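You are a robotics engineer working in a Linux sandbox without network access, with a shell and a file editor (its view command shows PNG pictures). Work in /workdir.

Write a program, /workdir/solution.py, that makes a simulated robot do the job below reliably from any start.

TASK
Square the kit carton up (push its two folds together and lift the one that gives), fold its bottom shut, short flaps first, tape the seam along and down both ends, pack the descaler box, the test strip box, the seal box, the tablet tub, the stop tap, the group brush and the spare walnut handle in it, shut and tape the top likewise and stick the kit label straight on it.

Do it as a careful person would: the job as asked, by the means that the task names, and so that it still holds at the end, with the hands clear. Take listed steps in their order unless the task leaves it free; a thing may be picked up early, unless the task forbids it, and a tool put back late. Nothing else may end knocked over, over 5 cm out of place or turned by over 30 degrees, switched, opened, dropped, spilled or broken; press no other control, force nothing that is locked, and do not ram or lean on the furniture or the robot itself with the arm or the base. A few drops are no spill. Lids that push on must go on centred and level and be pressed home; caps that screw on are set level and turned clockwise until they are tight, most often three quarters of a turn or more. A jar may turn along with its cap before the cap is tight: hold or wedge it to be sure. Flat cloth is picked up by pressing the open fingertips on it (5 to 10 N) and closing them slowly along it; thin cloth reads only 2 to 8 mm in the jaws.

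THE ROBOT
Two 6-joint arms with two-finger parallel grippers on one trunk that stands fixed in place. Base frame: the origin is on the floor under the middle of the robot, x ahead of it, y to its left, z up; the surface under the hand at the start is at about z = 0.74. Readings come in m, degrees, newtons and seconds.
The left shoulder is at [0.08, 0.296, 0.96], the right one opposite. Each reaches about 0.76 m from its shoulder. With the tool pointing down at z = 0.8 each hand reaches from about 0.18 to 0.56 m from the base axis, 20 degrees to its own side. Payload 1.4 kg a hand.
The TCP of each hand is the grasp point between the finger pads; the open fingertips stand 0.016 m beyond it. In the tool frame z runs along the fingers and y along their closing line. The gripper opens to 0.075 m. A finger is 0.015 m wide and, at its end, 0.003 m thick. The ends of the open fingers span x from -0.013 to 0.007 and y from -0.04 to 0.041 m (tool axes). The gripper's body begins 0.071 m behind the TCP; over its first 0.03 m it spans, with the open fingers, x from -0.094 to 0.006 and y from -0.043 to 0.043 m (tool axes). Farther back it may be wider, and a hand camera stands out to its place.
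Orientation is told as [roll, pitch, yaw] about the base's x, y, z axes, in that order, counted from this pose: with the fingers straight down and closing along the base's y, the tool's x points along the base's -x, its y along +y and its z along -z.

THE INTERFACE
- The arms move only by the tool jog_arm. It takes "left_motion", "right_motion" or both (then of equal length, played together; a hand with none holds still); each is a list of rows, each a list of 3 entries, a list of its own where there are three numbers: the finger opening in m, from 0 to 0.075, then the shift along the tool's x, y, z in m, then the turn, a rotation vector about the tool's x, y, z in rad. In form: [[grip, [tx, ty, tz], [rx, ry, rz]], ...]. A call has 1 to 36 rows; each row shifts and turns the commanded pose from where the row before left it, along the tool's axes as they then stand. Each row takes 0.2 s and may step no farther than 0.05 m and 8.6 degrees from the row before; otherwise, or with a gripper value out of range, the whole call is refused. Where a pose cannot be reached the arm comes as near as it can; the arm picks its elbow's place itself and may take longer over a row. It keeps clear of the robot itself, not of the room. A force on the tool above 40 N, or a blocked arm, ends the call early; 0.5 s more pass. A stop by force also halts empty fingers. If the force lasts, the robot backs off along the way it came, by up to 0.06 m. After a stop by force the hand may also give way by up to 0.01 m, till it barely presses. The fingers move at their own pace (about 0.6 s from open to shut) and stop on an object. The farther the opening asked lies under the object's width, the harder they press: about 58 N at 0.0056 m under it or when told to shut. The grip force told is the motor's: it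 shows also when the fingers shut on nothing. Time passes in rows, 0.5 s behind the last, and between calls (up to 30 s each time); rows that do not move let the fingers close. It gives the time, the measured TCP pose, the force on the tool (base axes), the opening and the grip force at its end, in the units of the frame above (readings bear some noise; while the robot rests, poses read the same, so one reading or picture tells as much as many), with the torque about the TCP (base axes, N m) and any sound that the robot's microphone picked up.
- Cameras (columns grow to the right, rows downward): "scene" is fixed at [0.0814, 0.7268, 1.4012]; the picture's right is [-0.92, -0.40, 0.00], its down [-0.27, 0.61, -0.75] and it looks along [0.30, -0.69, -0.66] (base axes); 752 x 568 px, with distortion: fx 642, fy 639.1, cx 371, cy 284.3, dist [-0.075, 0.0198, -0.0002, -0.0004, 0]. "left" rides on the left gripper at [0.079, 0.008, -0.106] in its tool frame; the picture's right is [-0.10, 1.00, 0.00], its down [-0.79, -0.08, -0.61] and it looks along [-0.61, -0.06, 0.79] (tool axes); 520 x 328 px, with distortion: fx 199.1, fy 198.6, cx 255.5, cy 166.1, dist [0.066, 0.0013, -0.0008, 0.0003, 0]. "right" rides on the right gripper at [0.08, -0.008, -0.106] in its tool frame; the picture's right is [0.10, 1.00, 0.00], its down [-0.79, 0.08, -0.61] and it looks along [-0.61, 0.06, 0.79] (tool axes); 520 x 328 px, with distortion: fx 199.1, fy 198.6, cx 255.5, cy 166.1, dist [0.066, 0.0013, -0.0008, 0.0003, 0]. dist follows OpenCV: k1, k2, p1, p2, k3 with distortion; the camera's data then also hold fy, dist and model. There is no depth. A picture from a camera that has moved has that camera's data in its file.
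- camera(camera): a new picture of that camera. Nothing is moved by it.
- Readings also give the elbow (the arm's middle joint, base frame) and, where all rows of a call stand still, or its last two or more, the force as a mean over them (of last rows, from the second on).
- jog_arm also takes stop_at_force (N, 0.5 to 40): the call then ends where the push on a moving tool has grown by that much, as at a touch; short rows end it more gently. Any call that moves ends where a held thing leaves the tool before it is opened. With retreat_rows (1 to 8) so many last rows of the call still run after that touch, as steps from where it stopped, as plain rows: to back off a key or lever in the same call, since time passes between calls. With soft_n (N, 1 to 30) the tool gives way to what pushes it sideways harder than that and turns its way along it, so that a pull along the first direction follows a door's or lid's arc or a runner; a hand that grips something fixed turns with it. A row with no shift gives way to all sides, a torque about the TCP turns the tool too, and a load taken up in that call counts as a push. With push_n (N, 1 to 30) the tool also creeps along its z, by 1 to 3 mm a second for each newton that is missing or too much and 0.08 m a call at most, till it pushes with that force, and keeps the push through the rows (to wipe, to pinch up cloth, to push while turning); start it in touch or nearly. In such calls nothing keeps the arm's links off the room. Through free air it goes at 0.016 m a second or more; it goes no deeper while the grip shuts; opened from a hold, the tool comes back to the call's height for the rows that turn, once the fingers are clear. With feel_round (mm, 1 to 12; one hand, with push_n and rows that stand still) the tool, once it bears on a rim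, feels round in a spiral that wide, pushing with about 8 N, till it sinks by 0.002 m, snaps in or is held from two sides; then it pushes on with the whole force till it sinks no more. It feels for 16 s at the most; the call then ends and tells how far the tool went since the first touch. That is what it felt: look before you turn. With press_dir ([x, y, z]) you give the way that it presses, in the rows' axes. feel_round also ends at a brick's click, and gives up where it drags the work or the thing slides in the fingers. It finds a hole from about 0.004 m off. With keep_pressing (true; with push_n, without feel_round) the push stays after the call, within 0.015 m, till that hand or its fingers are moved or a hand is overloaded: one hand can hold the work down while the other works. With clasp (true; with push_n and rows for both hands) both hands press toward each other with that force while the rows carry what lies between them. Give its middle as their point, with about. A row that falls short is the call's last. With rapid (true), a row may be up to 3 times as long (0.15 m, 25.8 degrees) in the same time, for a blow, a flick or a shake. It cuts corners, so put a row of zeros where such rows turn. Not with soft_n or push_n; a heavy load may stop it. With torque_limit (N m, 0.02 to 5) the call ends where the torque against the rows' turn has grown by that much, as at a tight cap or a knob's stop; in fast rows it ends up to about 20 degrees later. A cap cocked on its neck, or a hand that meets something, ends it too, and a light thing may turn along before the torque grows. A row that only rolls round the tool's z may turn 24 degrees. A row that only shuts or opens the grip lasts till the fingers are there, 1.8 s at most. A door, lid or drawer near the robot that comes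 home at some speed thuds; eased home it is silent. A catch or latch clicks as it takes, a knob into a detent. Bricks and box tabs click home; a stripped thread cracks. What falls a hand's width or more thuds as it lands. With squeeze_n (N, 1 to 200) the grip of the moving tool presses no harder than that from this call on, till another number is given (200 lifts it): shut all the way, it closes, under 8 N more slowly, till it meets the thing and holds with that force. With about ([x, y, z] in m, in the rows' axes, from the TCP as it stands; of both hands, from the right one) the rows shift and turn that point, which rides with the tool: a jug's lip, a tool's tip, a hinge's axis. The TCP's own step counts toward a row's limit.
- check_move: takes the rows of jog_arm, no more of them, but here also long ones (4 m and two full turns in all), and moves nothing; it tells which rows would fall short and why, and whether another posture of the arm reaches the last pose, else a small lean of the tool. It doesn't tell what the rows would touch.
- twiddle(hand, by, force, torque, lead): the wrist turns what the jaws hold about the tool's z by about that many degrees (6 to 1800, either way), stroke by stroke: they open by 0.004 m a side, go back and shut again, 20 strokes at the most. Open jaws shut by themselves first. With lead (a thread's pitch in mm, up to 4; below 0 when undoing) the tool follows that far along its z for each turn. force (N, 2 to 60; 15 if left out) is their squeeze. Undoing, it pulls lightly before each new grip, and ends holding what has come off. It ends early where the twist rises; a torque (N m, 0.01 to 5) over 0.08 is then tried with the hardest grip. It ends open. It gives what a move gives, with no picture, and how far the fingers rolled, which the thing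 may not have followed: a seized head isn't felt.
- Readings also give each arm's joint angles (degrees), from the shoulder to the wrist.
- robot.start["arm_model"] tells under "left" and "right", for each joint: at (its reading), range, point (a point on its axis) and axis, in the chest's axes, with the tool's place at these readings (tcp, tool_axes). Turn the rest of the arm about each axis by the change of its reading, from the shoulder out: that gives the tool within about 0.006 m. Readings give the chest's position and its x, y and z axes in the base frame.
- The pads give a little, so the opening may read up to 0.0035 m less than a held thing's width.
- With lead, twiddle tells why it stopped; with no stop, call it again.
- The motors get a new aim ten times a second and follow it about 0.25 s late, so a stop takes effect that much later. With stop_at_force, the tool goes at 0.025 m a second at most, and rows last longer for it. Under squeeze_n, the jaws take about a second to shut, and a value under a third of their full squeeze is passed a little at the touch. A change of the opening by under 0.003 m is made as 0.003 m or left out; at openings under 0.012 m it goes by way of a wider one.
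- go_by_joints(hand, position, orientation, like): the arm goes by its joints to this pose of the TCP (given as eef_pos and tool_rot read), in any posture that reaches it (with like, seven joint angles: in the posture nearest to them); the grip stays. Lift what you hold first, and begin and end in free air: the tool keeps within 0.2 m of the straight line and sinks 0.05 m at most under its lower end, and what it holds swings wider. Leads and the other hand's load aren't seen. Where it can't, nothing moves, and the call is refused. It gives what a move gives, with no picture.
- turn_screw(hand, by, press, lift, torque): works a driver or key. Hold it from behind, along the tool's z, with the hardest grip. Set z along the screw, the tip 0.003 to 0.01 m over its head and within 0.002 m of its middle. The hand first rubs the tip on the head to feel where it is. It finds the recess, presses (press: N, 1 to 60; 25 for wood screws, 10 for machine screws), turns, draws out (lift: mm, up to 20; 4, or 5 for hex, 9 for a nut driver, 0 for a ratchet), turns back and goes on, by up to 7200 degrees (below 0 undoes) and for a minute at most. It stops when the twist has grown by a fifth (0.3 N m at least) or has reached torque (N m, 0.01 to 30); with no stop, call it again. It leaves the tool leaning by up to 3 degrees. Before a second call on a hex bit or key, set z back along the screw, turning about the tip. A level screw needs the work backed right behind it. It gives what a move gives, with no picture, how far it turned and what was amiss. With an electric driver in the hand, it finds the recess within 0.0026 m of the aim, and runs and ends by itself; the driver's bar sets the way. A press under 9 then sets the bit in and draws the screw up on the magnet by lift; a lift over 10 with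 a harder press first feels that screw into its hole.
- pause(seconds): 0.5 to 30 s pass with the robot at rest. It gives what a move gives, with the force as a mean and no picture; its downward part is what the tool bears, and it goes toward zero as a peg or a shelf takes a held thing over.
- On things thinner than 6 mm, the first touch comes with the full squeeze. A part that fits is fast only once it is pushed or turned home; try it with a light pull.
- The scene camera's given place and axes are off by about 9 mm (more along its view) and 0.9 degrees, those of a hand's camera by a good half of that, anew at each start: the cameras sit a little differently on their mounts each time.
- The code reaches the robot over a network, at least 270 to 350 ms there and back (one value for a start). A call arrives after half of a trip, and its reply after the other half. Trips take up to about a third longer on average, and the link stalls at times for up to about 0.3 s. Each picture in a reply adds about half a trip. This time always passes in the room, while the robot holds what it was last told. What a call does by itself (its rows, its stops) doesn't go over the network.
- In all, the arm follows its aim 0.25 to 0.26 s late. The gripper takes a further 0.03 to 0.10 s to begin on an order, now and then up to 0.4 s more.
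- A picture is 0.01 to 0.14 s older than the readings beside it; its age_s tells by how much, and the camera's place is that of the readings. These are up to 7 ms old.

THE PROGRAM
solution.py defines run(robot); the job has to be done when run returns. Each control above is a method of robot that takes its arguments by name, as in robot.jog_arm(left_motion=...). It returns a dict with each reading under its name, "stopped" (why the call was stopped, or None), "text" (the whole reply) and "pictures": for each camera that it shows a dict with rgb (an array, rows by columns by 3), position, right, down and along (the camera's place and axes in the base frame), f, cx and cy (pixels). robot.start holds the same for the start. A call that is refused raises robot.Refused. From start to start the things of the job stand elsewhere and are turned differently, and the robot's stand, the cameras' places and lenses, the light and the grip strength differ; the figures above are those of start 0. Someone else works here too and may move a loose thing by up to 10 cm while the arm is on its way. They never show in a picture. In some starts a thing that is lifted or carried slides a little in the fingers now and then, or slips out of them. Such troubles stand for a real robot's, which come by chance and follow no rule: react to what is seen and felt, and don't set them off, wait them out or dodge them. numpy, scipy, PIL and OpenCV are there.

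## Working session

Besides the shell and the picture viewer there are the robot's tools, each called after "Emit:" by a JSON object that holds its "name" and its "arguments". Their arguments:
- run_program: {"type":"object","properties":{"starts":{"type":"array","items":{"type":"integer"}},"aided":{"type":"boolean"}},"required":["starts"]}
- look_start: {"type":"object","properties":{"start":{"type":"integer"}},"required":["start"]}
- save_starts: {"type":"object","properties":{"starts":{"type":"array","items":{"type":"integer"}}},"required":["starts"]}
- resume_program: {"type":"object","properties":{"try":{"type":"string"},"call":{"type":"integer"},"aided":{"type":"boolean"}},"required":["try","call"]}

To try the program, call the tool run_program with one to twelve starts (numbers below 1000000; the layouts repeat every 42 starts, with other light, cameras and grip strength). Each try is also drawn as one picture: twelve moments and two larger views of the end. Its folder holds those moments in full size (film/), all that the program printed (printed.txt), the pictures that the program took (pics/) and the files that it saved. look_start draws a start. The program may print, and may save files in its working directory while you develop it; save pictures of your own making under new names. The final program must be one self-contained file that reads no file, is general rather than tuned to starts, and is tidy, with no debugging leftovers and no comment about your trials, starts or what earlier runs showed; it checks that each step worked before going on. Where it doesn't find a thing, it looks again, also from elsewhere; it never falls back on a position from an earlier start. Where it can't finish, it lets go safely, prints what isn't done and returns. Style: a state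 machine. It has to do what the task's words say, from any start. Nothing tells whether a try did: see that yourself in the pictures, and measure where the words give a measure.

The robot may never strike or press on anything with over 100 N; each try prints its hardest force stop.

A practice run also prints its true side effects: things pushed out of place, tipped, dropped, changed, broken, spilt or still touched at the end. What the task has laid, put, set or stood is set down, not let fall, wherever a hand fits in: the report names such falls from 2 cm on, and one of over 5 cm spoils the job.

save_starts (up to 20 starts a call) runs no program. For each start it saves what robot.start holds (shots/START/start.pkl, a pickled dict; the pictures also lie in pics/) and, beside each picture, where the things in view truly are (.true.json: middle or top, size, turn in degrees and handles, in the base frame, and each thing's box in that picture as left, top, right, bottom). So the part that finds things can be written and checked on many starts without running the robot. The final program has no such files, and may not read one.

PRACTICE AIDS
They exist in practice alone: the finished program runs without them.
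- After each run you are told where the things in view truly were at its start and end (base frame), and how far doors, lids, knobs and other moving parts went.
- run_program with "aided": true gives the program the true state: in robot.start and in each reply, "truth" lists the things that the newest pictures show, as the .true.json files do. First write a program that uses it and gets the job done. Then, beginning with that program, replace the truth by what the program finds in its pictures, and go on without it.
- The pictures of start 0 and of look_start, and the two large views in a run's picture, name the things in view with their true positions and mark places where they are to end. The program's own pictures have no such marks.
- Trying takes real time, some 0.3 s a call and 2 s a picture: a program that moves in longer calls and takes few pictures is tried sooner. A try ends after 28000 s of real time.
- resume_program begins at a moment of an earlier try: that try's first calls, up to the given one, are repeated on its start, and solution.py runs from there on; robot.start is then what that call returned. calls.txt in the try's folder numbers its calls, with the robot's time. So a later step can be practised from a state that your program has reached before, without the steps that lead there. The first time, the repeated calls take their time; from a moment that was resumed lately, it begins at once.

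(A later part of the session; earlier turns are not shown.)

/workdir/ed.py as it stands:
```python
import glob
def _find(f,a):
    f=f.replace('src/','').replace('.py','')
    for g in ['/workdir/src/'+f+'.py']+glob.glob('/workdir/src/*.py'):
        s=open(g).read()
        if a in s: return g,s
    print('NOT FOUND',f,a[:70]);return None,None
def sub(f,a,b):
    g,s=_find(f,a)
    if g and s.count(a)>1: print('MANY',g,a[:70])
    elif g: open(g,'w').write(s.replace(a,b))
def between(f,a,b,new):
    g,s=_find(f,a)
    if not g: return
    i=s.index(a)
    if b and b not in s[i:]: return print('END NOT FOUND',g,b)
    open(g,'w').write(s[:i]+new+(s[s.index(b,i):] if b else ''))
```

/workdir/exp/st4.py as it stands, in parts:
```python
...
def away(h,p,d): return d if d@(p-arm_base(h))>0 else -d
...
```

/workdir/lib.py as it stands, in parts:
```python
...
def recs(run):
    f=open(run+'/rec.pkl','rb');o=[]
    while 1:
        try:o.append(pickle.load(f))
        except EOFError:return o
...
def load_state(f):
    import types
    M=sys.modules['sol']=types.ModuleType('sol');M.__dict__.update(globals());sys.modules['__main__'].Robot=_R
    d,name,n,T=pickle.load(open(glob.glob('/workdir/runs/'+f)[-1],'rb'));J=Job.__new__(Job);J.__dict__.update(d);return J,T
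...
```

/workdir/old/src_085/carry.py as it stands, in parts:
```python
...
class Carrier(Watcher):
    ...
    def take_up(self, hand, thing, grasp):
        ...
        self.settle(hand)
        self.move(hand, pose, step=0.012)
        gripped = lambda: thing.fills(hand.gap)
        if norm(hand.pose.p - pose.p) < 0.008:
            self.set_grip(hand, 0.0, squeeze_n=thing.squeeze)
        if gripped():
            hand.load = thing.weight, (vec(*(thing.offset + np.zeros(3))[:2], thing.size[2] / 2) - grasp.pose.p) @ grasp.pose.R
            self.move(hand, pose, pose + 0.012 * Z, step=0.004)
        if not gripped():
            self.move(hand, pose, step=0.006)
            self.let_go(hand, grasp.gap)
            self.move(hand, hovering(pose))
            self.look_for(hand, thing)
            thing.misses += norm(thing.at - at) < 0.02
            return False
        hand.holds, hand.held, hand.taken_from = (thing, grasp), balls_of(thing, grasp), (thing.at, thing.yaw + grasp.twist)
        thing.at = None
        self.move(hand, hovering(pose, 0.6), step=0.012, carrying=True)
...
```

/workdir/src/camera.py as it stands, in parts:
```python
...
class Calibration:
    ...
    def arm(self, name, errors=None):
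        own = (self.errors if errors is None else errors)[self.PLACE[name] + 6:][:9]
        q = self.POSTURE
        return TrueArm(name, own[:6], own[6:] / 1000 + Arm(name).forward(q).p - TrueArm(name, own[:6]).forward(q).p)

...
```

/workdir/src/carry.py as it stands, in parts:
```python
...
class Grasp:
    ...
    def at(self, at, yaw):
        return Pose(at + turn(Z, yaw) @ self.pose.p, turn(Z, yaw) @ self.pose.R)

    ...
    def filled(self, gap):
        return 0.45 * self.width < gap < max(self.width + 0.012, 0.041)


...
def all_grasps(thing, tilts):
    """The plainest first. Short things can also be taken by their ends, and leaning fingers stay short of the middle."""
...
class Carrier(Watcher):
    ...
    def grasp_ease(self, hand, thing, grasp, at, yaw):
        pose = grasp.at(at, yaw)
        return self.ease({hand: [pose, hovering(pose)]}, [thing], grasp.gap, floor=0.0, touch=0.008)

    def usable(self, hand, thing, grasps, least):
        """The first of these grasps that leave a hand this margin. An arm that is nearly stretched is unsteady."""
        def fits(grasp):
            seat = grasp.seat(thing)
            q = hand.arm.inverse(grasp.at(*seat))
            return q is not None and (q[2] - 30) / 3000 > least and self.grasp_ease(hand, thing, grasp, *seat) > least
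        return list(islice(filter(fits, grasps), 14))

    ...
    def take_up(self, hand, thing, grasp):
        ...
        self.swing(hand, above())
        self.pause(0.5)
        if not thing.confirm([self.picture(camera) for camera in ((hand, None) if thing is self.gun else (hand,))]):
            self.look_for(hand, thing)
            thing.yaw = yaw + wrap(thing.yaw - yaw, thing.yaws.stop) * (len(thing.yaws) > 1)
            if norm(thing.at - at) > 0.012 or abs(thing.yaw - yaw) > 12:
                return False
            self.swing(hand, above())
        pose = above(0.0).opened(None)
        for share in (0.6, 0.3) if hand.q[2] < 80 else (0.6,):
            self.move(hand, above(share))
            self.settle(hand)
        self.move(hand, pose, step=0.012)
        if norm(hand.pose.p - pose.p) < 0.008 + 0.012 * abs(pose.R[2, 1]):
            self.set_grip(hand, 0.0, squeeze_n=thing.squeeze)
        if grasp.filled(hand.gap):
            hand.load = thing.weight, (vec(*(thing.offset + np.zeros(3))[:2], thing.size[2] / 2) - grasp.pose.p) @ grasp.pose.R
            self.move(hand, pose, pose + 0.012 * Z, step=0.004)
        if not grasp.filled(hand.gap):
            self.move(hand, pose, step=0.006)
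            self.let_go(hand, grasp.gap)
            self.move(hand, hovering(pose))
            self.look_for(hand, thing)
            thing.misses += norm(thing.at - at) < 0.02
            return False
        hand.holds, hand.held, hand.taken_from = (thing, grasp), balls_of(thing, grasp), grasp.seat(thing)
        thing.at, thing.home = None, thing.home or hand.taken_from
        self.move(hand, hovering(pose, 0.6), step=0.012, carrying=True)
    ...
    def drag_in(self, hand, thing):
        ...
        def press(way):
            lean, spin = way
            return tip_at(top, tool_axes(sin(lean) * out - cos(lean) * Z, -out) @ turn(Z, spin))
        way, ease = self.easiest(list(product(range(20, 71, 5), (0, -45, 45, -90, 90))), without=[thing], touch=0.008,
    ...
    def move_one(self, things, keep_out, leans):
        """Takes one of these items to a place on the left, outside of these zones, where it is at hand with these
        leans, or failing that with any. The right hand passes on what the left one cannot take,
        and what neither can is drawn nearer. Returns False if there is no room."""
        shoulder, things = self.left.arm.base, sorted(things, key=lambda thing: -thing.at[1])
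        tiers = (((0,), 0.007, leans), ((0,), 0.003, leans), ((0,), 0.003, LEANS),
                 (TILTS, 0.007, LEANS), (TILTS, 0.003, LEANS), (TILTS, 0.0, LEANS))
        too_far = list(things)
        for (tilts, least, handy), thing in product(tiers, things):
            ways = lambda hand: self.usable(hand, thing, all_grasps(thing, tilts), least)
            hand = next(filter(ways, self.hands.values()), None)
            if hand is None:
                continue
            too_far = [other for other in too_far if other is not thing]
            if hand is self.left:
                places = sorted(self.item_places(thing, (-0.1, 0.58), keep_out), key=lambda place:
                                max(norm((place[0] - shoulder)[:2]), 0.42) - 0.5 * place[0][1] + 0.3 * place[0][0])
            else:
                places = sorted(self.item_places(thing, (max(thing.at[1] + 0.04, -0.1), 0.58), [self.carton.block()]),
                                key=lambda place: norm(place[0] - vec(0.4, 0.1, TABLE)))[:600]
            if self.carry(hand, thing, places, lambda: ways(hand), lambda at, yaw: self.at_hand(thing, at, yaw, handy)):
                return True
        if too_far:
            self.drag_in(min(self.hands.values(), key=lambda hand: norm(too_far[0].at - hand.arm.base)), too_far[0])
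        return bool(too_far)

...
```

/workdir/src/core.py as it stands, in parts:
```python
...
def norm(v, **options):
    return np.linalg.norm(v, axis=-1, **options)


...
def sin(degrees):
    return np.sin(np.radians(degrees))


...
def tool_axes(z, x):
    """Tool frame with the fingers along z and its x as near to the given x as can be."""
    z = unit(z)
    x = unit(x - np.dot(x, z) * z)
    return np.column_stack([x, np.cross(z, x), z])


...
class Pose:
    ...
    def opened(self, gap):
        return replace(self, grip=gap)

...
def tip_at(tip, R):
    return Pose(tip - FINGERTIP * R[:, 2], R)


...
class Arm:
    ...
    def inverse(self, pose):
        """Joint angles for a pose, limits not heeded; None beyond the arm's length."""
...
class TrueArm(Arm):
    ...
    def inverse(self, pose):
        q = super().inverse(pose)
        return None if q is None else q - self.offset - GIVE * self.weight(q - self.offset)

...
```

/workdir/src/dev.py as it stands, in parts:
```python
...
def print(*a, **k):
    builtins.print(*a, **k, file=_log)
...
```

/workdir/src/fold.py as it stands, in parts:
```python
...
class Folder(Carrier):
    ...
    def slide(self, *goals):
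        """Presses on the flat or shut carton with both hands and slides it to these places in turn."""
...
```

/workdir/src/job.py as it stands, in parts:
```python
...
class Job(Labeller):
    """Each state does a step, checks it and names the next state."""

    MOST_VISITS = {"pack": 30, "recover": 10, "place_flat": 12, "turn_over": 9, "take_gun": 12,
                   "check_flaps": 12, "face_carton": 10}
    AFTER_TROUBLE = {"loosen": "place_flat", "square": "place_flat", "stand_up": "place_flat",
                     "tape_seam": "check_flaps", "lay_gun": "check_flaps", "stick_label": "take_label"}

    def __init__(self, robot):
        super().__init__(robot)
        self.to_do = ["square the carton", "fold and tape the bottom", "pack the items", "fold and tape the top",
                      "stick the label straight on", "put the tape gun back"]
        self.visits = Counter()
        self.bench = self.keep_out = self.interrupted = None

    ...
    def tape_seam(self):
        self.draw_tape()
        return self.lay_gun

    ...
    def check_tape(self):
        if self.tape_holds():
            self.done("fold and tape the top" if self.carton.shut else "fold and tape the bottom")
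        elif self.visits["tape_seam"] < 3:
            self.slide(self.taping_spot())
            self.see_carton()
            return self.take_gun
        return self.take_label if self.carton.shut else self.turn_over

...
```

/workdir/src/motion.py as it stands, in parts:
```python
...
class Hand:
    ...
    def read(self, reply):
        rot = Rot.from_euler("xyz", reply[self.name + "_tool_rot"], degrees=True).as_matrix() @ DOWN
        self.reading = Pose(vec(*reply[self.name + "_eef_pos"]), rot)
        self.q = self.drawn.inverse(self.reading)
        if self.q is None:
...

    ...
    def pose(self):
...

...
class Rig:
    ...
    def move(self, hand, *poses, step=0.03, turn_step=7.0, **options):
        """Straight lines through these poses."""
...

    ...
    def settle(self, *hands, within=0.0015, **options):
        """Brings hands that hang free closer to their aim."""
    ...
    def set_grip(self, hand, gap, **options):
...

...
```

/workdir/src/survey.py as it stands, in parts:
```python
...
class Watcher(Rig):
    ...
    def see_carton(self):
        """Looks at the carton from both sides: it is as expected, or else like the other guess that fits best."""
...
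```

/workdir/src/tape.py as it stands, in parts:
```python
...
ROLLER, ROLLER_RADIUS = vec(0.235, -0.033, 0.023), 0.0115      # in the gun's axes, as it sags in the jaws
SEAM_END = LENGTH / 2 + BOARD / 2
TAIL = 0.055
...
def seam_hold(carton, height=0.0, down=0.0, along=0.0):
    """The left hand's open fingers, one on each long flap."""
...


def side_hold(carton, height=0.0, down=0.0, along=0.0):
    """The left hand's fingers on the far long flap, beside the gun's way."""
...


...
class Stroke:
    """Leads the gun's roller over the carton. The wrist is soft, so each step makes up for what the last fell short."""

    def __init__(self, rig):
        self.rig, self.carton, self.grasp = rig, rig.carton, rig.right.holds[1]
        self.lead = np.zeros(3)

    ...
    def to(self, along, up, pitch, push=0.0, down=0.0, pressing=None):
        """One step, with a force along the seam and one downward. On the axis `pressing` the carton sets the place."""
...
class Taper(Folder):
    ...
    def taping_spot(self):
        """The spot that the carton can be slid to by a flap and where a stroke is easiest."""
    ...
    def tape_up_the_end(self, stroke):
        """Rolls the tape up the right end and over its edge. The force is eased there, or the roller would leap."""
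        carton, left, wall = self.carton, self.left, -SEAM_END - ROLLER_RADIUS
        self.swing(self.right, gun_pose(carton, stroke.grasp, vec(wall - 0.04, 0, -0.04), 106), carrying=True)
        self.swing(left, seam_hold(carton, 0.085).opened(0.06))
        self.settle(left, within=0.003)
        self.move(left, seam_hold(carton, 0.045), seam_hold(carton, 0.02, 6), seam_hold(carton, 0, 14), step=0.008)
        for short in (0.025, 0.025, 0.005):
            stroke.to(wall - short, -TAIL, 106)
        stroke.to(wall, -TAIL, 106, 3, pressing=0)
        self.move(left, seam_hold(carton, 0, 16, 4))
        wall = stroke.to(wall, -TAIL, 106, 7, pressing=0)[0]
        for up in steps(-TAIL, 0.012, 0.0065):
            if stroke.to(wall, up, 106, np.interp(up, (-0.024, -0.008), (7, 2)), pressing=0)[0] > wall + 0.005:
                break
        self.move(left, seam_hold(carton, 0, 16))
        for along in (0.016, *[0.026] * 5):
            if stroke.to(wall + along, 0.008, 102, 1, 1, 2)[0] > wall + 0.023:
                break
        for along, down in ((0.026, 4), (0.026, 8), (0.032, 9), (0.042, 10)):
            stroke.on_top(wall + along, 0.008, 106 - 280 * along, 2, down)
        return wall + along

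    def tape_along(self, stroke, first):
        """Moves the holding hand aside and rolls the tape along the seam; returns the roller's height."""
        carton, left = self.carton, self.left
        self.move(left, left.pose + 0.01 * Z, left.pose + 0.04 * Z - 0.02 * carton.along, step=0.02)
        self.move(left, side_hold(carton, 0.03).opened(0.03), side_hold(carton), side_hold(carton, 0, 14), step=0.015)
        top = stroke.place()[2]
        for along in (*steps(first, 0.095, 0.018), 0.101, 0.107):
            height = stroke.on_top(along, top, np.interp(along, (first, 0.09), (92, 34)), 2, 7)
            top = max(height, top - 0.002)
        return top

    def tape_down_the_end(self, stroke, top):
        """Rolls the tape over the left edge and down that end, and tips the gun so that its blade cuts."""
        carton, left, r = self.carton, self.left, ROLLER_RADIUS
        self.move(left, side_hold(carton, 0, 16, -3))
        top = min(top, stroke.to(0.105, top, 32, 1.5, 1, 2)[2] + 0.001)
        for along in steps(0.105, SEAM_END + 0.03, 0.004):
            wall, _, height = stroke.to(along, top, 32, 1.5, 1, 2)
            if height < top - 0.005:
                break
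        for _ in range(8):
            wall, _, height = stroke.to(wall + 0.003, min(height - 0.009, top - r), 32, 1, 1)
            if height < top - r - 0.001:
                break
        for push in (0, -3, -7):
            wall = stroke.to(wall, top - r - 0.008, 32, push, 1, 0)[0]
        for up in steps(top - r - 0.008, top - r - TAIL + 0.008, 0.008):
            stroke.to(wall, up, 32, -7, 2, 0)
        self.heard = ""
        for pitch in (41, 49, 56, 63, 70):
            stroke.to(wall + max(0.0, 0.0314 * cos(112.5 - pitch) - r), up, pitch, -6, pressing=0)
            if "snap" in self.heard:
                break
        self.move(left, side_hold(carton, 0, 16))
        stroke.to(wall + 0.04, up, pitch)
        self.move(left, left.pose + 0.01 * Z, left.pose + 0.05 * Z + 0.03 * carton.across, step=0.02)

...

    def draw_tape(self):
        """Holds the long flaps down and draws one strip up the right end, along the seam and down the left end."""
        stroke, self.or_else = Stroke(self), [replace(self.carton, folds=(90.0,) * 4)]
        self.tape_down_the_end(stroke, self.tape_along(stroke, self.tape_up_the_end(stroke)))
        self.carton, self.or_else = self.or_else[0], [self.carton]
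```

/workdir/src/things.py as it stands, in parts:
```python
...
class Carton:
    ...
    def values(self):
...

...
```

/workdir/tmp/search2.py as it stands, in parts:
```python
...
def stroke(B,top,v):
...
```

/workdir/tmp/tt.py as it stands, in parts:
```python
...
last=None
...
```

```bash
cd /workdir && grep -n "def load_state" -A8 lib.py; cat > tmp/q1.py <<'E'
exec(open('/workdir/lib.py').read())
J,T=load_state('095_start9/state_572_pack.pkl') if False else (None,None)
R=recs('/workdir/runs/095_start9')
for r in R:
    if r['n'] in (588,589,590,591,592,593,594,595,596,597):
        p,Rm,ap,aR,tq=r['state']['left']
        print(r['n'],p.round(3),'x',Rm[:,0].round(2),'y',Rm[:,1].round(2),'z',Rm[:,2].round(2),'aimz',aR[:,2].round(2),r['left_wrist_torque'],r.get('heard'))
        print('    ',[(t['name'][11:],t['centre'],t.get('now')) for t in r.get('truth',[]) if 'top flap' in t['name'] or 'wall' in t['name']] if r['n'] in(589,590,594,596) else '')
E
python3 tmp/q1.py; sed -n 586,598p runs/095_start9/calls.txt
```

```text
80:def load_state(f):
81-    import types
82-    M=sys.modules['sol']=types.ModuleType('sol');M.__dict__.update(globals());sys.modules['__main__'].Robot=_R
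83-    d,name,n,T=pickle.load(open(glob.glob('/workdir/runs/'+f)[-1],'rb'));J=Job.__new__(Job);J.__dict__.update(d);return J,T
84-Picture.trust=1.0
588 [0.327 0.    0.825] x [0.02 1.   0.01] y [ 0.95 -0.02 -0.3 ] z [-0.3   0.02 -0.95] aimz [-0.31  0.02 -0.95] [0.05, -0.01, 0.05] None
     
589 [0.327 0.    0.826] x [0.02 1.   0.01] y [ 0.95 -0.02 -0.3 ] z [-0.3   0.02 -0.95] aimz [-0.31  0.02 -0.95] [0.0, -0.02, 0.04] None
     [('back wall', [0.285, -0.002, 0.792], 91.3), ('back top flap', [0.286, -0.002, 0.886], 0.5), ('right wall', [0.372, -0.122, 0.792], 88.7)]
590 [ 0.333 -0.007  0.805] x [ 0.02  1.   -0.01] y [ 0.96 -0.03 -0.28] z [-0.28 -0.01 -0.96] aimz [-0.31  0.02 -0.95] [-0.01, -0.03, 0.02] None
     [('back wall', [0.286, -0.002, 0.794], 91.3), ('back top flap', [0.287, -0.002, 0.888], 0.5), ('right wall', [0.373, -0.122, 0.793], 88.7)]
591 [ 0.334 -0.008  0.804] x [ 0.02  1.   -0.02] y [ 0.96 -0.03 -0.27] z [-0.27 -0.01 -0.96] aimz [-0.31  0.02 -0.95] [-0.02, -0.03, -0.04] None
     
592 [ 0.332 -0.007  0.804] x [ 0.02  1.   -0.02] y [ 0.96 -0.03 -0.28] z [-0.28 -0.01 -0.96] aimz [-0.31  0.02 -0.95] [-0.03, -0.11, -0.03] None
     
593 [ 0.332 -0.007  0.804] x [ 0.02  1.   -0.02] y [ 0.96 -0.03 -0.28] z [-0.28 -0.01 -0.96] aimz [-0.31  0.02 -0.95] [-0.18, -0.1, -0.01] None
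     
594 [ 0.337 -0.014  0.798] x [ 0.02  1.   -0.04] y [ 0.97 -0.03 -0.26] z [-0.26 -0.04 -0.97] aimz [-0.31  0.02 -0.95] [-0.1, -0.11, 0.0] None
     [('back wall', [0.286, -0.004, 0.797], 91.3), ('back top flap', [0.288, -0.006, 0.891], 0.5), ('right wall', [0.373, -0.123, 0.794], 88.7)]
595 [ 0.336 -0.013  0.805] x [ 0.02  1.   -0.04] y [ 0.96 -0.03 -0.26] z [-0.26 -0.03 -0.96] aimz [-0.31  0.02 -0.95] [0.0, 0.0, 0.03] None
     
596 [ 0.336 -0.013  0.805] x [ 0.02  1.   -0.04] y [ 0.96 -0.03 -0.26] z [-0.26 -0.03 -0.96] aimz [-0.26 -0.03 -0.96] [-0.03, -0.03, -0.01] None
     [('back wall', [0.285, -0.004, 0.792], 91.3), ('back top flap', [0.286, -0.004, 0.886], 0.5), ('right wall', [0.374, -0.123, 0.792], 88.7)]
597 [ 0.334 -0.011  0.803] x [ 0.02  1.   -0.03] y [ 0.96 -0.03 -0.27] z [-0.27 -0.03 -0.96] aimz [-0.26 -0.03 -0.96] [-0.03, 0.08, 0.05] None
     
586 1029.8 s jog_arm
587 1030.8 s jog_arm
588 1033.4 s jog_arm
589 1034.4 s jog_arm
590 1035.8 s jog_arm
591 1036.8 s jog_arm
592 1037.8 s jog_arm
593 1038.8 s jog_arm
594 1040.5 s jog_arm
595 1041.8 s jog_arm
596 1044.6 s pause
597 1045.6 s jog_arm
598 1047.6 s jog_arm
```

```bash
cd /workdir && awk '/^210 take/,/^== 285/' runs/095_start52/log.txt | cut -c1-150 | head -24; python3 tmp/tt.py 095_start52 210 236 'spare walnut handle' right | head -22; awk '/^== 1013/,/^== 1062/' runs/095_start52/log.txt | cut -c1-150; python3 tmp/tt.py 095_start52 1013 1040 'tablet tub' left
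```

```text
210 take nut handle r at[ 0.59 -0.19] el56 w30 lean-15 tilt0
213 conf nut handle True q0.61 v1.0 0,0,0
224 spot nut handle True q0.63 v1.0 -1,4,-1
224 took False r z[ 0.3 -0.  -1. ] tw30 gap75
224 take nut handle r at[ 0.59 -0.19] el82 w30 lean-28 tilt0
227 conf nut handle True q0.72 v1.0 -1,0,-1
236 spot nut handle True q0.67 v1.0 -1,4,0
236 took False r z[ 0.5 -0.  -0.9] tw0 gap75
236 take nut handle r at[ 0.59 -0.19] el55 w30 lean-15 tilt0
239 conf nut handle True q0.63 v1.0 -0,-2,-1
253 spot nut handle True q0.68 v1.0 -1,4,-1
253 took False r z[ 0.3 -0.  -1. ] tw30 gap75
253 take nut handle r at[ 0.59 -0.19] el56 w30 lean-15 tilt0
256 conf nut handle True q0.81 v1.0 0,1,-1
260 430s shut | r [ 0.582 -0.191  0.757] off[ 2  0 -4] 0d g31  y-90 t0 th=2 
262 took True r z[ 0.3 -0.  -1. ] tw0 gap31
267 set [0.4 0.1] 0,-1,0 
267 take nut handle l at[0.4 0.1] el89 w30 lean0 tilt0
271 conf nut handle True q0.89 v1.0 0,0,-1
277 464s shut | l [0.39  0.101 0.762] off[2 1 1] 1d g31  y-90 t0 th=2 
279 took True l z[ 0.  0. -1.] tw0 gap31
285 set [0.52 0.34] -1,-4,-1 
== 285 479s place_flat
210 [ 391 -631  837] off[-1 -1  0] g38 ([588, -190, 754], 13.0, 0)  
211 [ 571 -199  830] off[ 0  0 -4] g69 ([588, -190, 754], 13.0, 0)  
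214 [ 575 -197  802] off[-1 -1 -2] g69 ([588, -190, 754], 13.0, 0)  
215 [ 576 -196  805] off[1 1 1] g69 ([588, -190, 754], 13.0, 0)  
216 [ 578 -193  783] off[0 1 0] g69 ([588, -190, 754], 13.0, 0)  
217 [ 585 -189  769] off[5 3 8] g69 ([588, -190, 754], 13.0, 0)  
218 [ 586 -189  768] off[6 3 7] g69 ([588, -190, 754], 13.0, 0)  
219 [ 586 -189  768] off[6 3 5] g69 ([588, -190, 754], 13.0, 0)  
220 [ 575 -199  835] off[2 0 1] g69 ([588, -190, 754], 13.0, 0)  
221 [ 479 -161  948] off[-1  0 -1] g75 ([588, -190, 754], 13.0, 0)  
222 [ 478 -160  948] off[-1  1 -1] g75 ([588, -190, 754], 13.0, 0)  
225 [ 563 -191  830] off[2 0 0] g52 ([588, -190, 754], 13.0, 0)  
226 [ 562 -192  828] off[ 1  0 -2] g52 ([588, -190, 754], 13.0, 0)  
228 [ 569 -194  802] off[1 0 0] g52 ([588, -190, 754], 13.0, 0)  
229 [ 580 -190  770] off[1 1 9] g52 ([588, -190, 754], 13.0, 0)  
231 [ 580 -190  771] off[1 1 5] g52 ([588, -190, 754], 13.0, 0)  
232 [ 561 -196  829] off[ 0 -1 -2] g52 ([588, -190, 754], 13.0, 0)  
233 [ 477 -161  947] off[-1  0 -1] g75 ([588, -190, 754], 13.0, 0)  
== 1013 1762s pack
1013 take tablet tub l at[0.26 0.23] el151 w52 lean1 tilt0
1016 conf tablet tub True q0.93 v1.0 -3,-2,-0
!! ["left hand out of reach, approached as far as the arm can: row 1 (row 1: the arm would meet the robot's body; short by 0.005 m and 0.0 degrees)"]
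!! ["left hand out of reach, approached as far as the arm can: row 1 (row 1: the arm would meet the robot's body; short by 0.042 m and 0.0 degrees)"]
1025 1780s ANCHOR | l [0.256 0.232 0.854] off[1 0 5] 0d g74  y-90 t90 th=90 bb=90 
1029 spot tablet tub True q0.82 v2.0 -1,-4,-0
1029 took False l z[ 0.  0. -1.] tw0 gap74
== 1029 1783s pack
1029 take tablet tub l at[0.26 0.23] el145 w52 lean1 tilt0
1032 conf tablet tub True q0.94 v1.0 -2,-2,-0
1043 spot tablet tub True q0.82 v2.0 -0,-4,-0
1043 took False l z[ 0.  0. -1.] tw0 gap74
== 1043 1801s pack
1043 take tablet tub l at[0.26 0.23] el140 w52 lean1 tilt0
1046 conf tablet tub True q0.93 v1.0 -1,-2,-0
1052 1815s shut | l [0.26  0.232 0.776] off[3 0 2] 0d g51  y-90 t90 th=90 rb=90 
1054 took True l z[-0.  0. -1.] tw0 gap51
1062 inside tablet tub ('-3 -41 61', 88, 0) 
== 1062 1835s pack
1013 [387   2 979] off[-1  2 -2] g58 ([258, 234, 759], 27.0, 0)  
1014 [256 231 847] off[ 0 -1 -2] g74 ([258, 234, 759], 27.0, 0)  
1015 [257 230 847] off[ 0 -2 -2] g74 ([258, 234, 759], 27.0, 0)  
1017 [254 229 817] off[-1 -3 -2] g74 ([258, 234, 759], 27.0, 0)  
1018 [253 231 817] off[-2 -1 -2] g74 ([258, 234, 759], 27.0, 0)  
1019 [253 233 817] off[-2  1 -2] g74 ([258, 234, 759], 27.0, 0)  
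1020 [255 232 819] off[0 0 0] g74 ([258, 234, 759], 27.0, 0)  
1021 [256 231 817] off[ 1 -2 43] g74 ([258, 234, 759], 27.0, 0)  
1023 [256 231 816] off[ 1 -1  3] g74 ([258, 234, 759], 27.0, 0)  
1024 [254 232 849] off[-1  0  0] g74 ([258, 234, 759], 27.0, 0)  
1025 [256 232 854] off[1 0 5] g74 ([258, 234, 759], 27.0, 0)  
1026 [255 281 935] off[0 0 0] g74 ([258, 234, 759], 27.0, 0)  
1030 [256 232 848] off[-1  2 -1] g74 ([258, 234, 759], 27.0, 0)  
1033 [255 234 817] off[-1  2 -2] g74 ([258, 234, 759], 27.0, 0)  
1034 [255 233 818] off[-1  1 -1] g74 ([258, 234, 759], 27.0, 0)  
1035 [255 232 818] off[-1  0 -1] g74 ([258, 234, 759], 27.0, 0)  
1036 [265 227 778] off[ 9 -5  4] g74 ([258, 234, 759], 27.0, 0)  
1037 [264 227 778] off[ 8 -5  4] g74 ([258, 234, 759], 27.0, 0)  
1039 [257 231 850] off[ 1 -1  1] g74 ([258, 234, 759], 27.0, 0)  
1040 [255 283 933] off[-1  1 -2] g74 ([258, 234, 759], 27.0, 0)  
```

```bash
cd /workdir && python3 - <<'E'
from ed import *
between('carry','''        pose = above(0.0).opened(None)
''','''            hand.load = thing.weight''','''        pose, near = above(0.0).opened(None), 0.008 + 0.012 * abs(grasp.pose.R[2, 1])
        for share in (0.6, 0.3) if hand.q[2] < 80 else (0.6,):
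            self.move(hand, above(share), step=0.015)
            self.settle(hand)
        self.move(hand, pose, step=0.012)
        self.settle(hand, within=near - 0.001)
        if norm(hand.pose.p - pose.p) < near:
            self.set_grip(hand, 0.0, squeeze_n=thing.squeeze)
        gripped = lambda: hand.grip == 0 and grasp.filled(hand.gap)
        if gripped():
''')
sub('carry','''        if not grasp.filled(hand.gap):
            self.move(hand, pose, step=0.006)''','''        if not gripped():
            self.move(hand, pose, step=0.006)''')
between('carry','''        """The first of these grasps that leave''','''        return list(islice(''','''        """The first of these grasps that leave a hand this margin. An arm that is nearly stretched is unsteady,
        and slanting fingers then knock things away."""
        def fits(grasp):
            seat, elbow = grasp.seat(thing), max(30 + 3000 * least, 47 * (grasp.pose.R[2, 2] > -0.9))
            q = hand.arm.inverse(grasp.at(*seat))
            return q is not None and q[2] > elbow and self.grasp_ease(hand, thing, grasp, *seat) > least
''')
sub('carry','''        too_far = list(things)
        for (tilts, least, handy), thing in product(tiers, things):
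            ways = lambda hand: self.usable(hand, thing, all_grasps(thing, tilts), least)
            hand = next(filter(ways, self.hands.values()), None)
            if hand is None:
                continue
            too_far = [other for other in too_far if other is not thing]
''','''        too_far = []
        for (tilts, least, handy), thing in product(tiers, things):
            ways = lambda hand: self.usable(hand, thing, all_grasps(thing, tilts), least)
            hand = next(filter(ways, self.hands.values()), None)
            if hand is None:
                too_far += [thing] * (least == 0)
                continue
''')
sub('carry','''            return tip_at(top, tool_axes(sin(lean)''','''            return tip_at(top + 0.004 * out, tool_axes(sin(lean)''')
# tape
sub('tape','''    def __init__(self, rig):
        self.rig, self.carton, self.grasp = rig, rig.carton, rig.right.holds[1]
''','''    def __init__(self, rig, force):
        self.rig, self.carton, self.grasp, self.force = rig, rig.carton, rig.right.holds[1], force
''')
sub('tape','''        carton, left, wall = self.carton, self.left, -SEAM_END - ROLLER_RADIUS
''','''        carton, left, wall, push = self.carton, self.left, -SEAM_END - ROLLER_RADIUS, stroke.force + 1
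''')
sub('tape','''        self.move(left, seam_hold(carton, 0, 16, 4))
        wall = stroke.to(wall, -TAIL, 106, 7, pressing=0)[0]''','''        self.move(left, seam_hold(carton, 0, 16, push - 3))
        wall = stroke.to(wall, -TAIL, 106, push, pressing=0)[0]''')
sub('tape','(-0.024, -0.008), (7, 2))','(-0.024, -0.008), (push, 2))')
sub('tape','(92, 34)), 2, 7)','(92, 34)), 2, stroke.force)')
sub('tape','side_hold(carton, 0, 16, -3))','side_hold(carton, 0, 16, 4 - stroke.force))')
sub('tape','for push in (0, -3, -7):','for push in (0, -3, -stroke.force):')
sub('tape','stroke.to(wall, up, 32, -7, 2, 0)','stroke.to(wall, up, 32, -stroke.force, 2, 0)')
sub('tape','''    def draw_tape(self):''','''    def draw_tape(self, force):''')
sub('tape','Stroke(self), [','Stroke(self, force), [')
sub('job','''        self.draw_tape()
''','''        """Each new try presses the tape on harder."""
        self.draw_tape(min(6 + self.visits["tape_seam"], 9))
''')
sub('job','''            self.slide(self.taping_spot())
            self.see_carton()
            return self.take_gun
''','''            for _ in range(2):
                self.slide(self.taping_spot())
                self.see_carton()
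            return self.take_gun
''')
sub('job','"face_carton": 10}','"face_carton": 14}')
E
sed -n '/def take_up/,/def let_go/p;/def move_one/,/def move_anywhere/p' src/carry.py; cat tmp/r4.py
```

```text
    def take_up(self, hand, thing, grasp):
        """Picks a thing up; returns False if it turns out to lie elsewhere or the grip fails."""
        at, yaw = thing.at, thing.yaw
        above = lambda share=1.0: hovering(grasp.at(*grasp.seat(thing)), share).opened(grasp.gap)
        self.make_way(hand)
        self.swing(hand, above())
        self.pause(0.5)
        if not thing.confirm([self.picture(camera) for camera in ((hand, None) if thing is self.gun else (hand,))]):
            self.look_for(hand, thing)
            thing.yaw = yaw + wrap(thing.yaw - yaw, thing.yaws.stop) * (len(thing.yaws) > 1)
            if norm(thing.at - at) > 0.012 or abs(thing.yaw - yaw) > 12:
                return False
            self.swing(hand, above())
        pose, near = above(0.0).opened(None), 0.008 + 0.012 * abs(grasp.pose.R[2, 1])
        for share in (0.6, 0.3) if hand.q[2] < 80 else (0.6,):
            self.move(hand, above(share), step=0.015)
            self.settle(hand)
        self.move(hand, pose, step=0.012)
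        self.settle(hand, within=near - 0.001)
        if norm(hand.pose.p - pose.p) < near:
            self.set_grip(hand, 0.0, squeeze_n=thing.squeeze)
        gripped = lambda: hand.grip == 0 and grasp.filled(hand.gap)
        if gripped():
            hand.load = thing.weight, (vec(*(thing.offset + np.zeros(3))[:2], thing.size[2] / 2) - grasp.pose.p) @ grasp.pose.R
            self.move(hand, pose, pose + 0.012 * Z, step=0.004)
        if not gripped():
            self.move(hand, pose, step=0.006)
            self.let_go(hand, grasp.gap)
            self.move(hand, hovering(pose))
            self.look_for(hand, thing)
            thing.misses += norm(thing.at - at) < 0.02
            return False
        hand.holds, hand.held, hand.taken_from = (thing, grasp), balls_of(thing, grasp), grasp.seat(thing)
        thing.at, thing.home = None, thing.home or hand.taken_from
        self.move(hand, hovering(pose, 0.6), step=0.012, carrying=True)
        return True

    def let_go(self, hand, gap):
    def move_one(self, things, keep_out, leans):
        """Takes one of these items to a place on the left, outside of these zones, where it is at hand with these
        leans, or failing that with any. The right hand passes on what the left one cannot take,
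        and what neither can is drawn nearer. Returns False if there is no room."""
        shoulder, things = self.left.arm.base, sorted(things, key=lambda thing: -thing.at[1])
        tiers = (((0,), 0.007, leans), ((0,), 0.003, leans), ((0,), 0.003, LEANS),
                 (TILTS, 0.007, LEANS), (TILTS, 0.003, LEANS), (TILTS, 0.0, LEANS))
        too_far = []
        for (tilts, least, handy), thing in product(tiers, things):
            ways = lambda hand: self.usable(hand, thing, all_grasps(thing, tilts), least)
            hand = next(filter(ways, self.hands.values()), None)
            if hand is None:
                too_far += [thing] * (least == 0)
                continue
            if hand is self.left:
                places = sorted(self.item_places(thing, (-0.1, 0.58), keep_out), key=lambda place:
                                max(norm((place[0] - shoulder)[:2]), 0.42) - 0.5 * place[0][1] + 0.3 * place[0][0])
            else:
                places = sorted(self.item_places(thing, (max(thing.at[1] + 0.04, -0.1), 0.58), [self.carton.block()]),
                                key=lambda place: norm(place[0] - vec(0.4, 0.1, TABLE)))[:600]
            if self.carry(hand, thing, places, lambda: ways(hand), lambda at, yaw: self.at_hand(thing, at, yaw, handy)):
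                return True
        if too_far:
            self.drag_in(min(self.hands.values(), key=lambda hand: norm(too_far[0].at - hand.arm.base)), too_far[0])
        return bool(too_far)

    def move_anywhere(self, thing, keep_out):
exec(open('/workdir/lib.py').read())
Thing.readied=False
def tu(s,h,t,g): s.log+=f' {h.name[0]}{t.name.split()[-2 if "box" in t.name else -1][:3]}'+('*' if g.twist else '')+('/%.0f'%np.degrees(np.arcsin(abs(g.pose.R[2,1]))) if abs(g.pose.R[2,1])>.1 else '')+('X' if g.width!=t.width else '')+('e%.0f'%e if (e:=h.arm.inverse(g.at(*g.seat(t)))[2])<50 else '');h.holds=(t,g);h.taken_from=(t.at,t.yaw);t.home=t.home or h.taken_from;t.at=None;return True
def sd(s,h,at,yaw): t=h.holds[0];t.at,t.yaw=at,yaw;h.holds=None
_di=Carrier.drag_in
def di(s,h,t):
    s.log+=f' DRAG{h.name[0]}{t.name[-4:]}'
    for n in 'swing settle move look_for'.split(): setattr(s,n,lambda *a,**k:0)
    _di(s,h,t)
_ma=Carrier.move_anywhere
def ma(s,*a): s.log+=' ANY';_ma(s,*a)
Job.move_anywhere=ma
def li(s,way): s.log+='>';s.left.holds=None
Job.take_up=tu;Job.set_down=sd;Job.make_way=lambda *a:0;Job.drag_in=di;Job.lower_in=li;M=[]
def state(s):
    fs=[f for r in glob.glob('/workdir/runs/0[89]*_start*') if int(r.split('start')[-1])%42==s and r[-12:]>'' for f in glob.glob(r+'/state_*_clear.pkl') if int(f.split('_')[-2])<125]
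    r=max(os.path.dirname(f) for f in fs);f=min((f for f in fs if f.startswith(r+'/')),key=lambda f:int(f.split('_')[-2]))
    J,T=load_state(f[len('/workdir/runs/'):])
    N=Job(type('R',(),dict(start=pickle.load(open('/workdir/shots/0/start.pkl','rb')))))
    for new,old in zip([N.gun,N.label,N.leaflet]+N.items,[J.gun,J.label,J.leaflet]+J.items): new.at,new.yaw=old.at,old.yaw
    N.carton,N.edges=J.carton.__class__(J.carton.at,J.carton.yaw,J.carton.skew),J.edges
    for h in HANDS: N.hands[h].arm=J.hands[h].arm
    return N
if __name__=='__main__':
  narrow='n' in sys.argv
  for s in [int(a) for a in sys.argv[1:] if a.isdigit()]:
    J=state(s);J.log='';t0=time.time()
    if narrow: J.edges=(J.edges[0],vec(J.edges[1][0],max(0.435,max(t.at[1] for t in J.items)+0.03)))
    im=None
    try:
        J.plan_bench()
        while J.clear()==J.clear: pass
        im=draw(J,J.keep_out);J.log+=' | '
        J.carton=Carton(on_table((max(0.372,J.edges[0][0]+0.12),0)),-90.0,90.0,standing=True,shut=True)
        for k in range(30):
            t=next((t for n in SLOTS for t in J.standing_about() if t.name==n),None)
            if t is None: break
            J.put_in(t)
        else: J.log+=' !! LOOP'
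    except Trouble as e: J.log+=' !! '+str(e)
    print(s,J.edges[0][0].round(2),J.edges[1][1].round(2),J.log,f'{time.time()-t0:.0f}s',flush=True)
    im=draw(J,getattr(J,'keep_out',())) if im is None else im;cv2.putText(im,str(s),(5,20),0,.6,(0,0,0),2);M.append(im)
  save("a" if not narrow else "n"+sys.argv[2],np.vstack([np.hstack((M+[M[0]*0]*3)[i:i+3]) for i in range(0,len(M),3)]))
```

```bash
cd /workdir; (timeout 570 python3 tmp/r4.py 21 24 26 6 19 4 22 0 1 2 3 5 7 8 9 10 > tmp/o0.txt 2>&1 &) ; timeout 570 python3 tmp/r4.py 11 12 13 14 15 16 17 18 20 23 25 27 28 29 30 31 > tmp/o1.txt 2>&1; sleep 5; cat tmp/o0.txt tmp/o1.txt
```

```text
21 0.28 0.59  rgun ltub ltap ldes lhan* DRAGl box lsea DRAGrrush rbru* lbru |  ldes> lstr lstr> lhane47> lbru> lsea lsea> ltub> ltap> 21s
24 0.28 0.44  rgun ltub lstr ltapX ldes rsea* lsea rhan lhan DRAGrrush lbru* |  ldes* ldes> lstr> lhan lhan> lbru* lbru> lsea lsea> ltub> ltape45> 25s
26 0.18 0.54  rgun lstr ltap ldes lsea lbru ltub lhan/43 |  ldes> lstr> lhan> lbru> lsea> ltub> ltap> 22s
6 0.28 0.59  rgun ltub lstr lsea ltap rhan/36 lhan |  ldes ldes> lstr> lhan> lbru lbru> lsea> ltub> ltap> 20s
19 0.23 0.59  rgun lstr lbru* lseaX ldes ltub lhan/36 |  ldes> lstr> lhan> lbru> lsea> ltub> ltap* ltap> 21s
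4 0.28 0.54  rgun lstr lbru lsea ldes rtap*Xe48 ltap |  ldes> lstr> lhan lhan> lbru> lsea> ltub ltub> ltap ltap> 17s
22 0.23 0.44  rgun ltap lstr ltub lbru* lsea ldes lsea rhan ANY lhan/18 |  ldes ldes> lstr> lhan* lhan> lbru> lsea lsea> ltube47> ltap> 37s
0 0.18 0.54  rgun ltub lbru lstr ldes ltap lsea lhan |  ldes> lstr> lhan> lbru> lsea> ltub> ltap> 22s
1 0.23 0.59  rgun ltap lstr ltub lsea lbru rhan lhan ldes*e49 |  ldes> lstr> lhan> lbru> lsea> ltub> ltap> 23s
2 0.23 0.54  rgun ltub lseaX ltap lstr ldes rhan* lhan |  ldes> lstr> lhan> lbru lbru> lsea> ltub> ltap> 21s
3 0.18 0.44  rgun ltub ltap lstr* lsea ldes lbru lhan* lbru |  ldes> lstr> lhan* lhan> lbru lbru> lseae42> ltub> ltap> 27s
5 0.23 0.54  rgun lstr ltub lbru ldes ltap lsea rhan* lhan |  ldes> lstr> lhan> lbru> lseae49> ltub> ltap> 22s
7 0.18 0.54  rgun lbru lstr lseaX ltub ldes ltap lhan |  ldes> lstr lstr> lhane49> lbru> lsea> ltub> ltap> 22s
8 0.13 0.54  rgun lstr* ldes lsea ltub ltap lbru lhan* |  ldes> lstr> lhan lhan> lbru> lsea> ltub> ltap> 19s
11 0.27 0.6  rgun ldes lstr ltap lbru* lsea lhan/36 lsea |  ldes> lstr> lhan> lbru> lsea lsea> ltub ltub> ltap> 20s
12 0.18 0.64  rgun lstr ldes ltap lbru ltub lsea lhan* |  ldes> lstr> lhan lhan> lbru> lsea> ltub> ltap> 17s
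13 0.28 0.59  rgun ldes ltub lstr ltapX lseaX lhan |  ldes> lstr> lhan> lbru lbru> lsea> ltub> ltape48> 19s
14 0.23 0.54  rgun ltub lstr lsea lbru rhan lhan ldes*e49 |  ldese42> lstr> lhan> lbru> lsea> ltub> ltapX ltap> 22s
15 0.23 0.54  rgun lsea ltap* ldes lstr lbru* rhan* lhan |  ldes> lstr> lhan> lbrue41> lsea> ltub> ltap> 22s
16 0.15 0.54  rgun lbru lstr lsea ldes ltap ltub rhan lhan |  ldes> lstr> lhan lhan> lbru> lsea> ltub ltub> ltapX ltap> 26s
17 0.18 0.44  rgun ltub ltap ldes lsea lbru* rhan lhan |  ldes> lstr lstr> lhan* lhan> lbru lbru> lsea> ltub> ltap> 25s
18 0.23 0.54  rgun lstr ltapX ldes lsea lhan |  ldes> lstr> lhan> lbru> lsea> ltub ltub> ltap> 20s
20 0.18 0.64  rgun ltub lstr ldes lsea ltap |  ldes> lstr> lhan lhan> lbru> lsea> ltub> ltap> 16s
23 0.27 0.64  rgun lstr ltub lhan/18 |  ldes ldes> lstr> lhan> lbru* lbru> lsea> ltub> ltap* ltap> 17s
25 0.23 0.54  rgun lstr ldes lsea lbru* lhan |  ldes> lstr> lhan> lbru> lsea> ltub> ltap* ltap> 19s
27 0.18 0.49  rgun lsea ltap* lbru* lstr ldes ltub rhan* lhan |  ldes> lstr> lhan lhan> lbru> lsea> ltub> ltap> 22s
28 0.18 0.59  rgun ltub lstr* ldes ltap lseaX lhan* |  ldes ldes> lstr> lhan> lbru lbru> lsea> ltub> ltap> 19s
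29 0.18 0.64  rgun lseaX ldes ltapX lhan |  ldes> lstr> lhan> lbru lbru> lsea> ltub> ltap> 19s
30 0.18 0.45  rgun ltub ldes lbru ltap lstr rseaX lsea lhan* |  ldes> lstre46> lhan lhan> lbru> lsea lsea> ltub> ltap> 25s
31 0.23 0.59  rgun ltub lstr* lsea ldes ltap*X rhane48 lhan |  ldes> lstr> lhan> lbrue48> lsea> ltub> ltap> 21s
```

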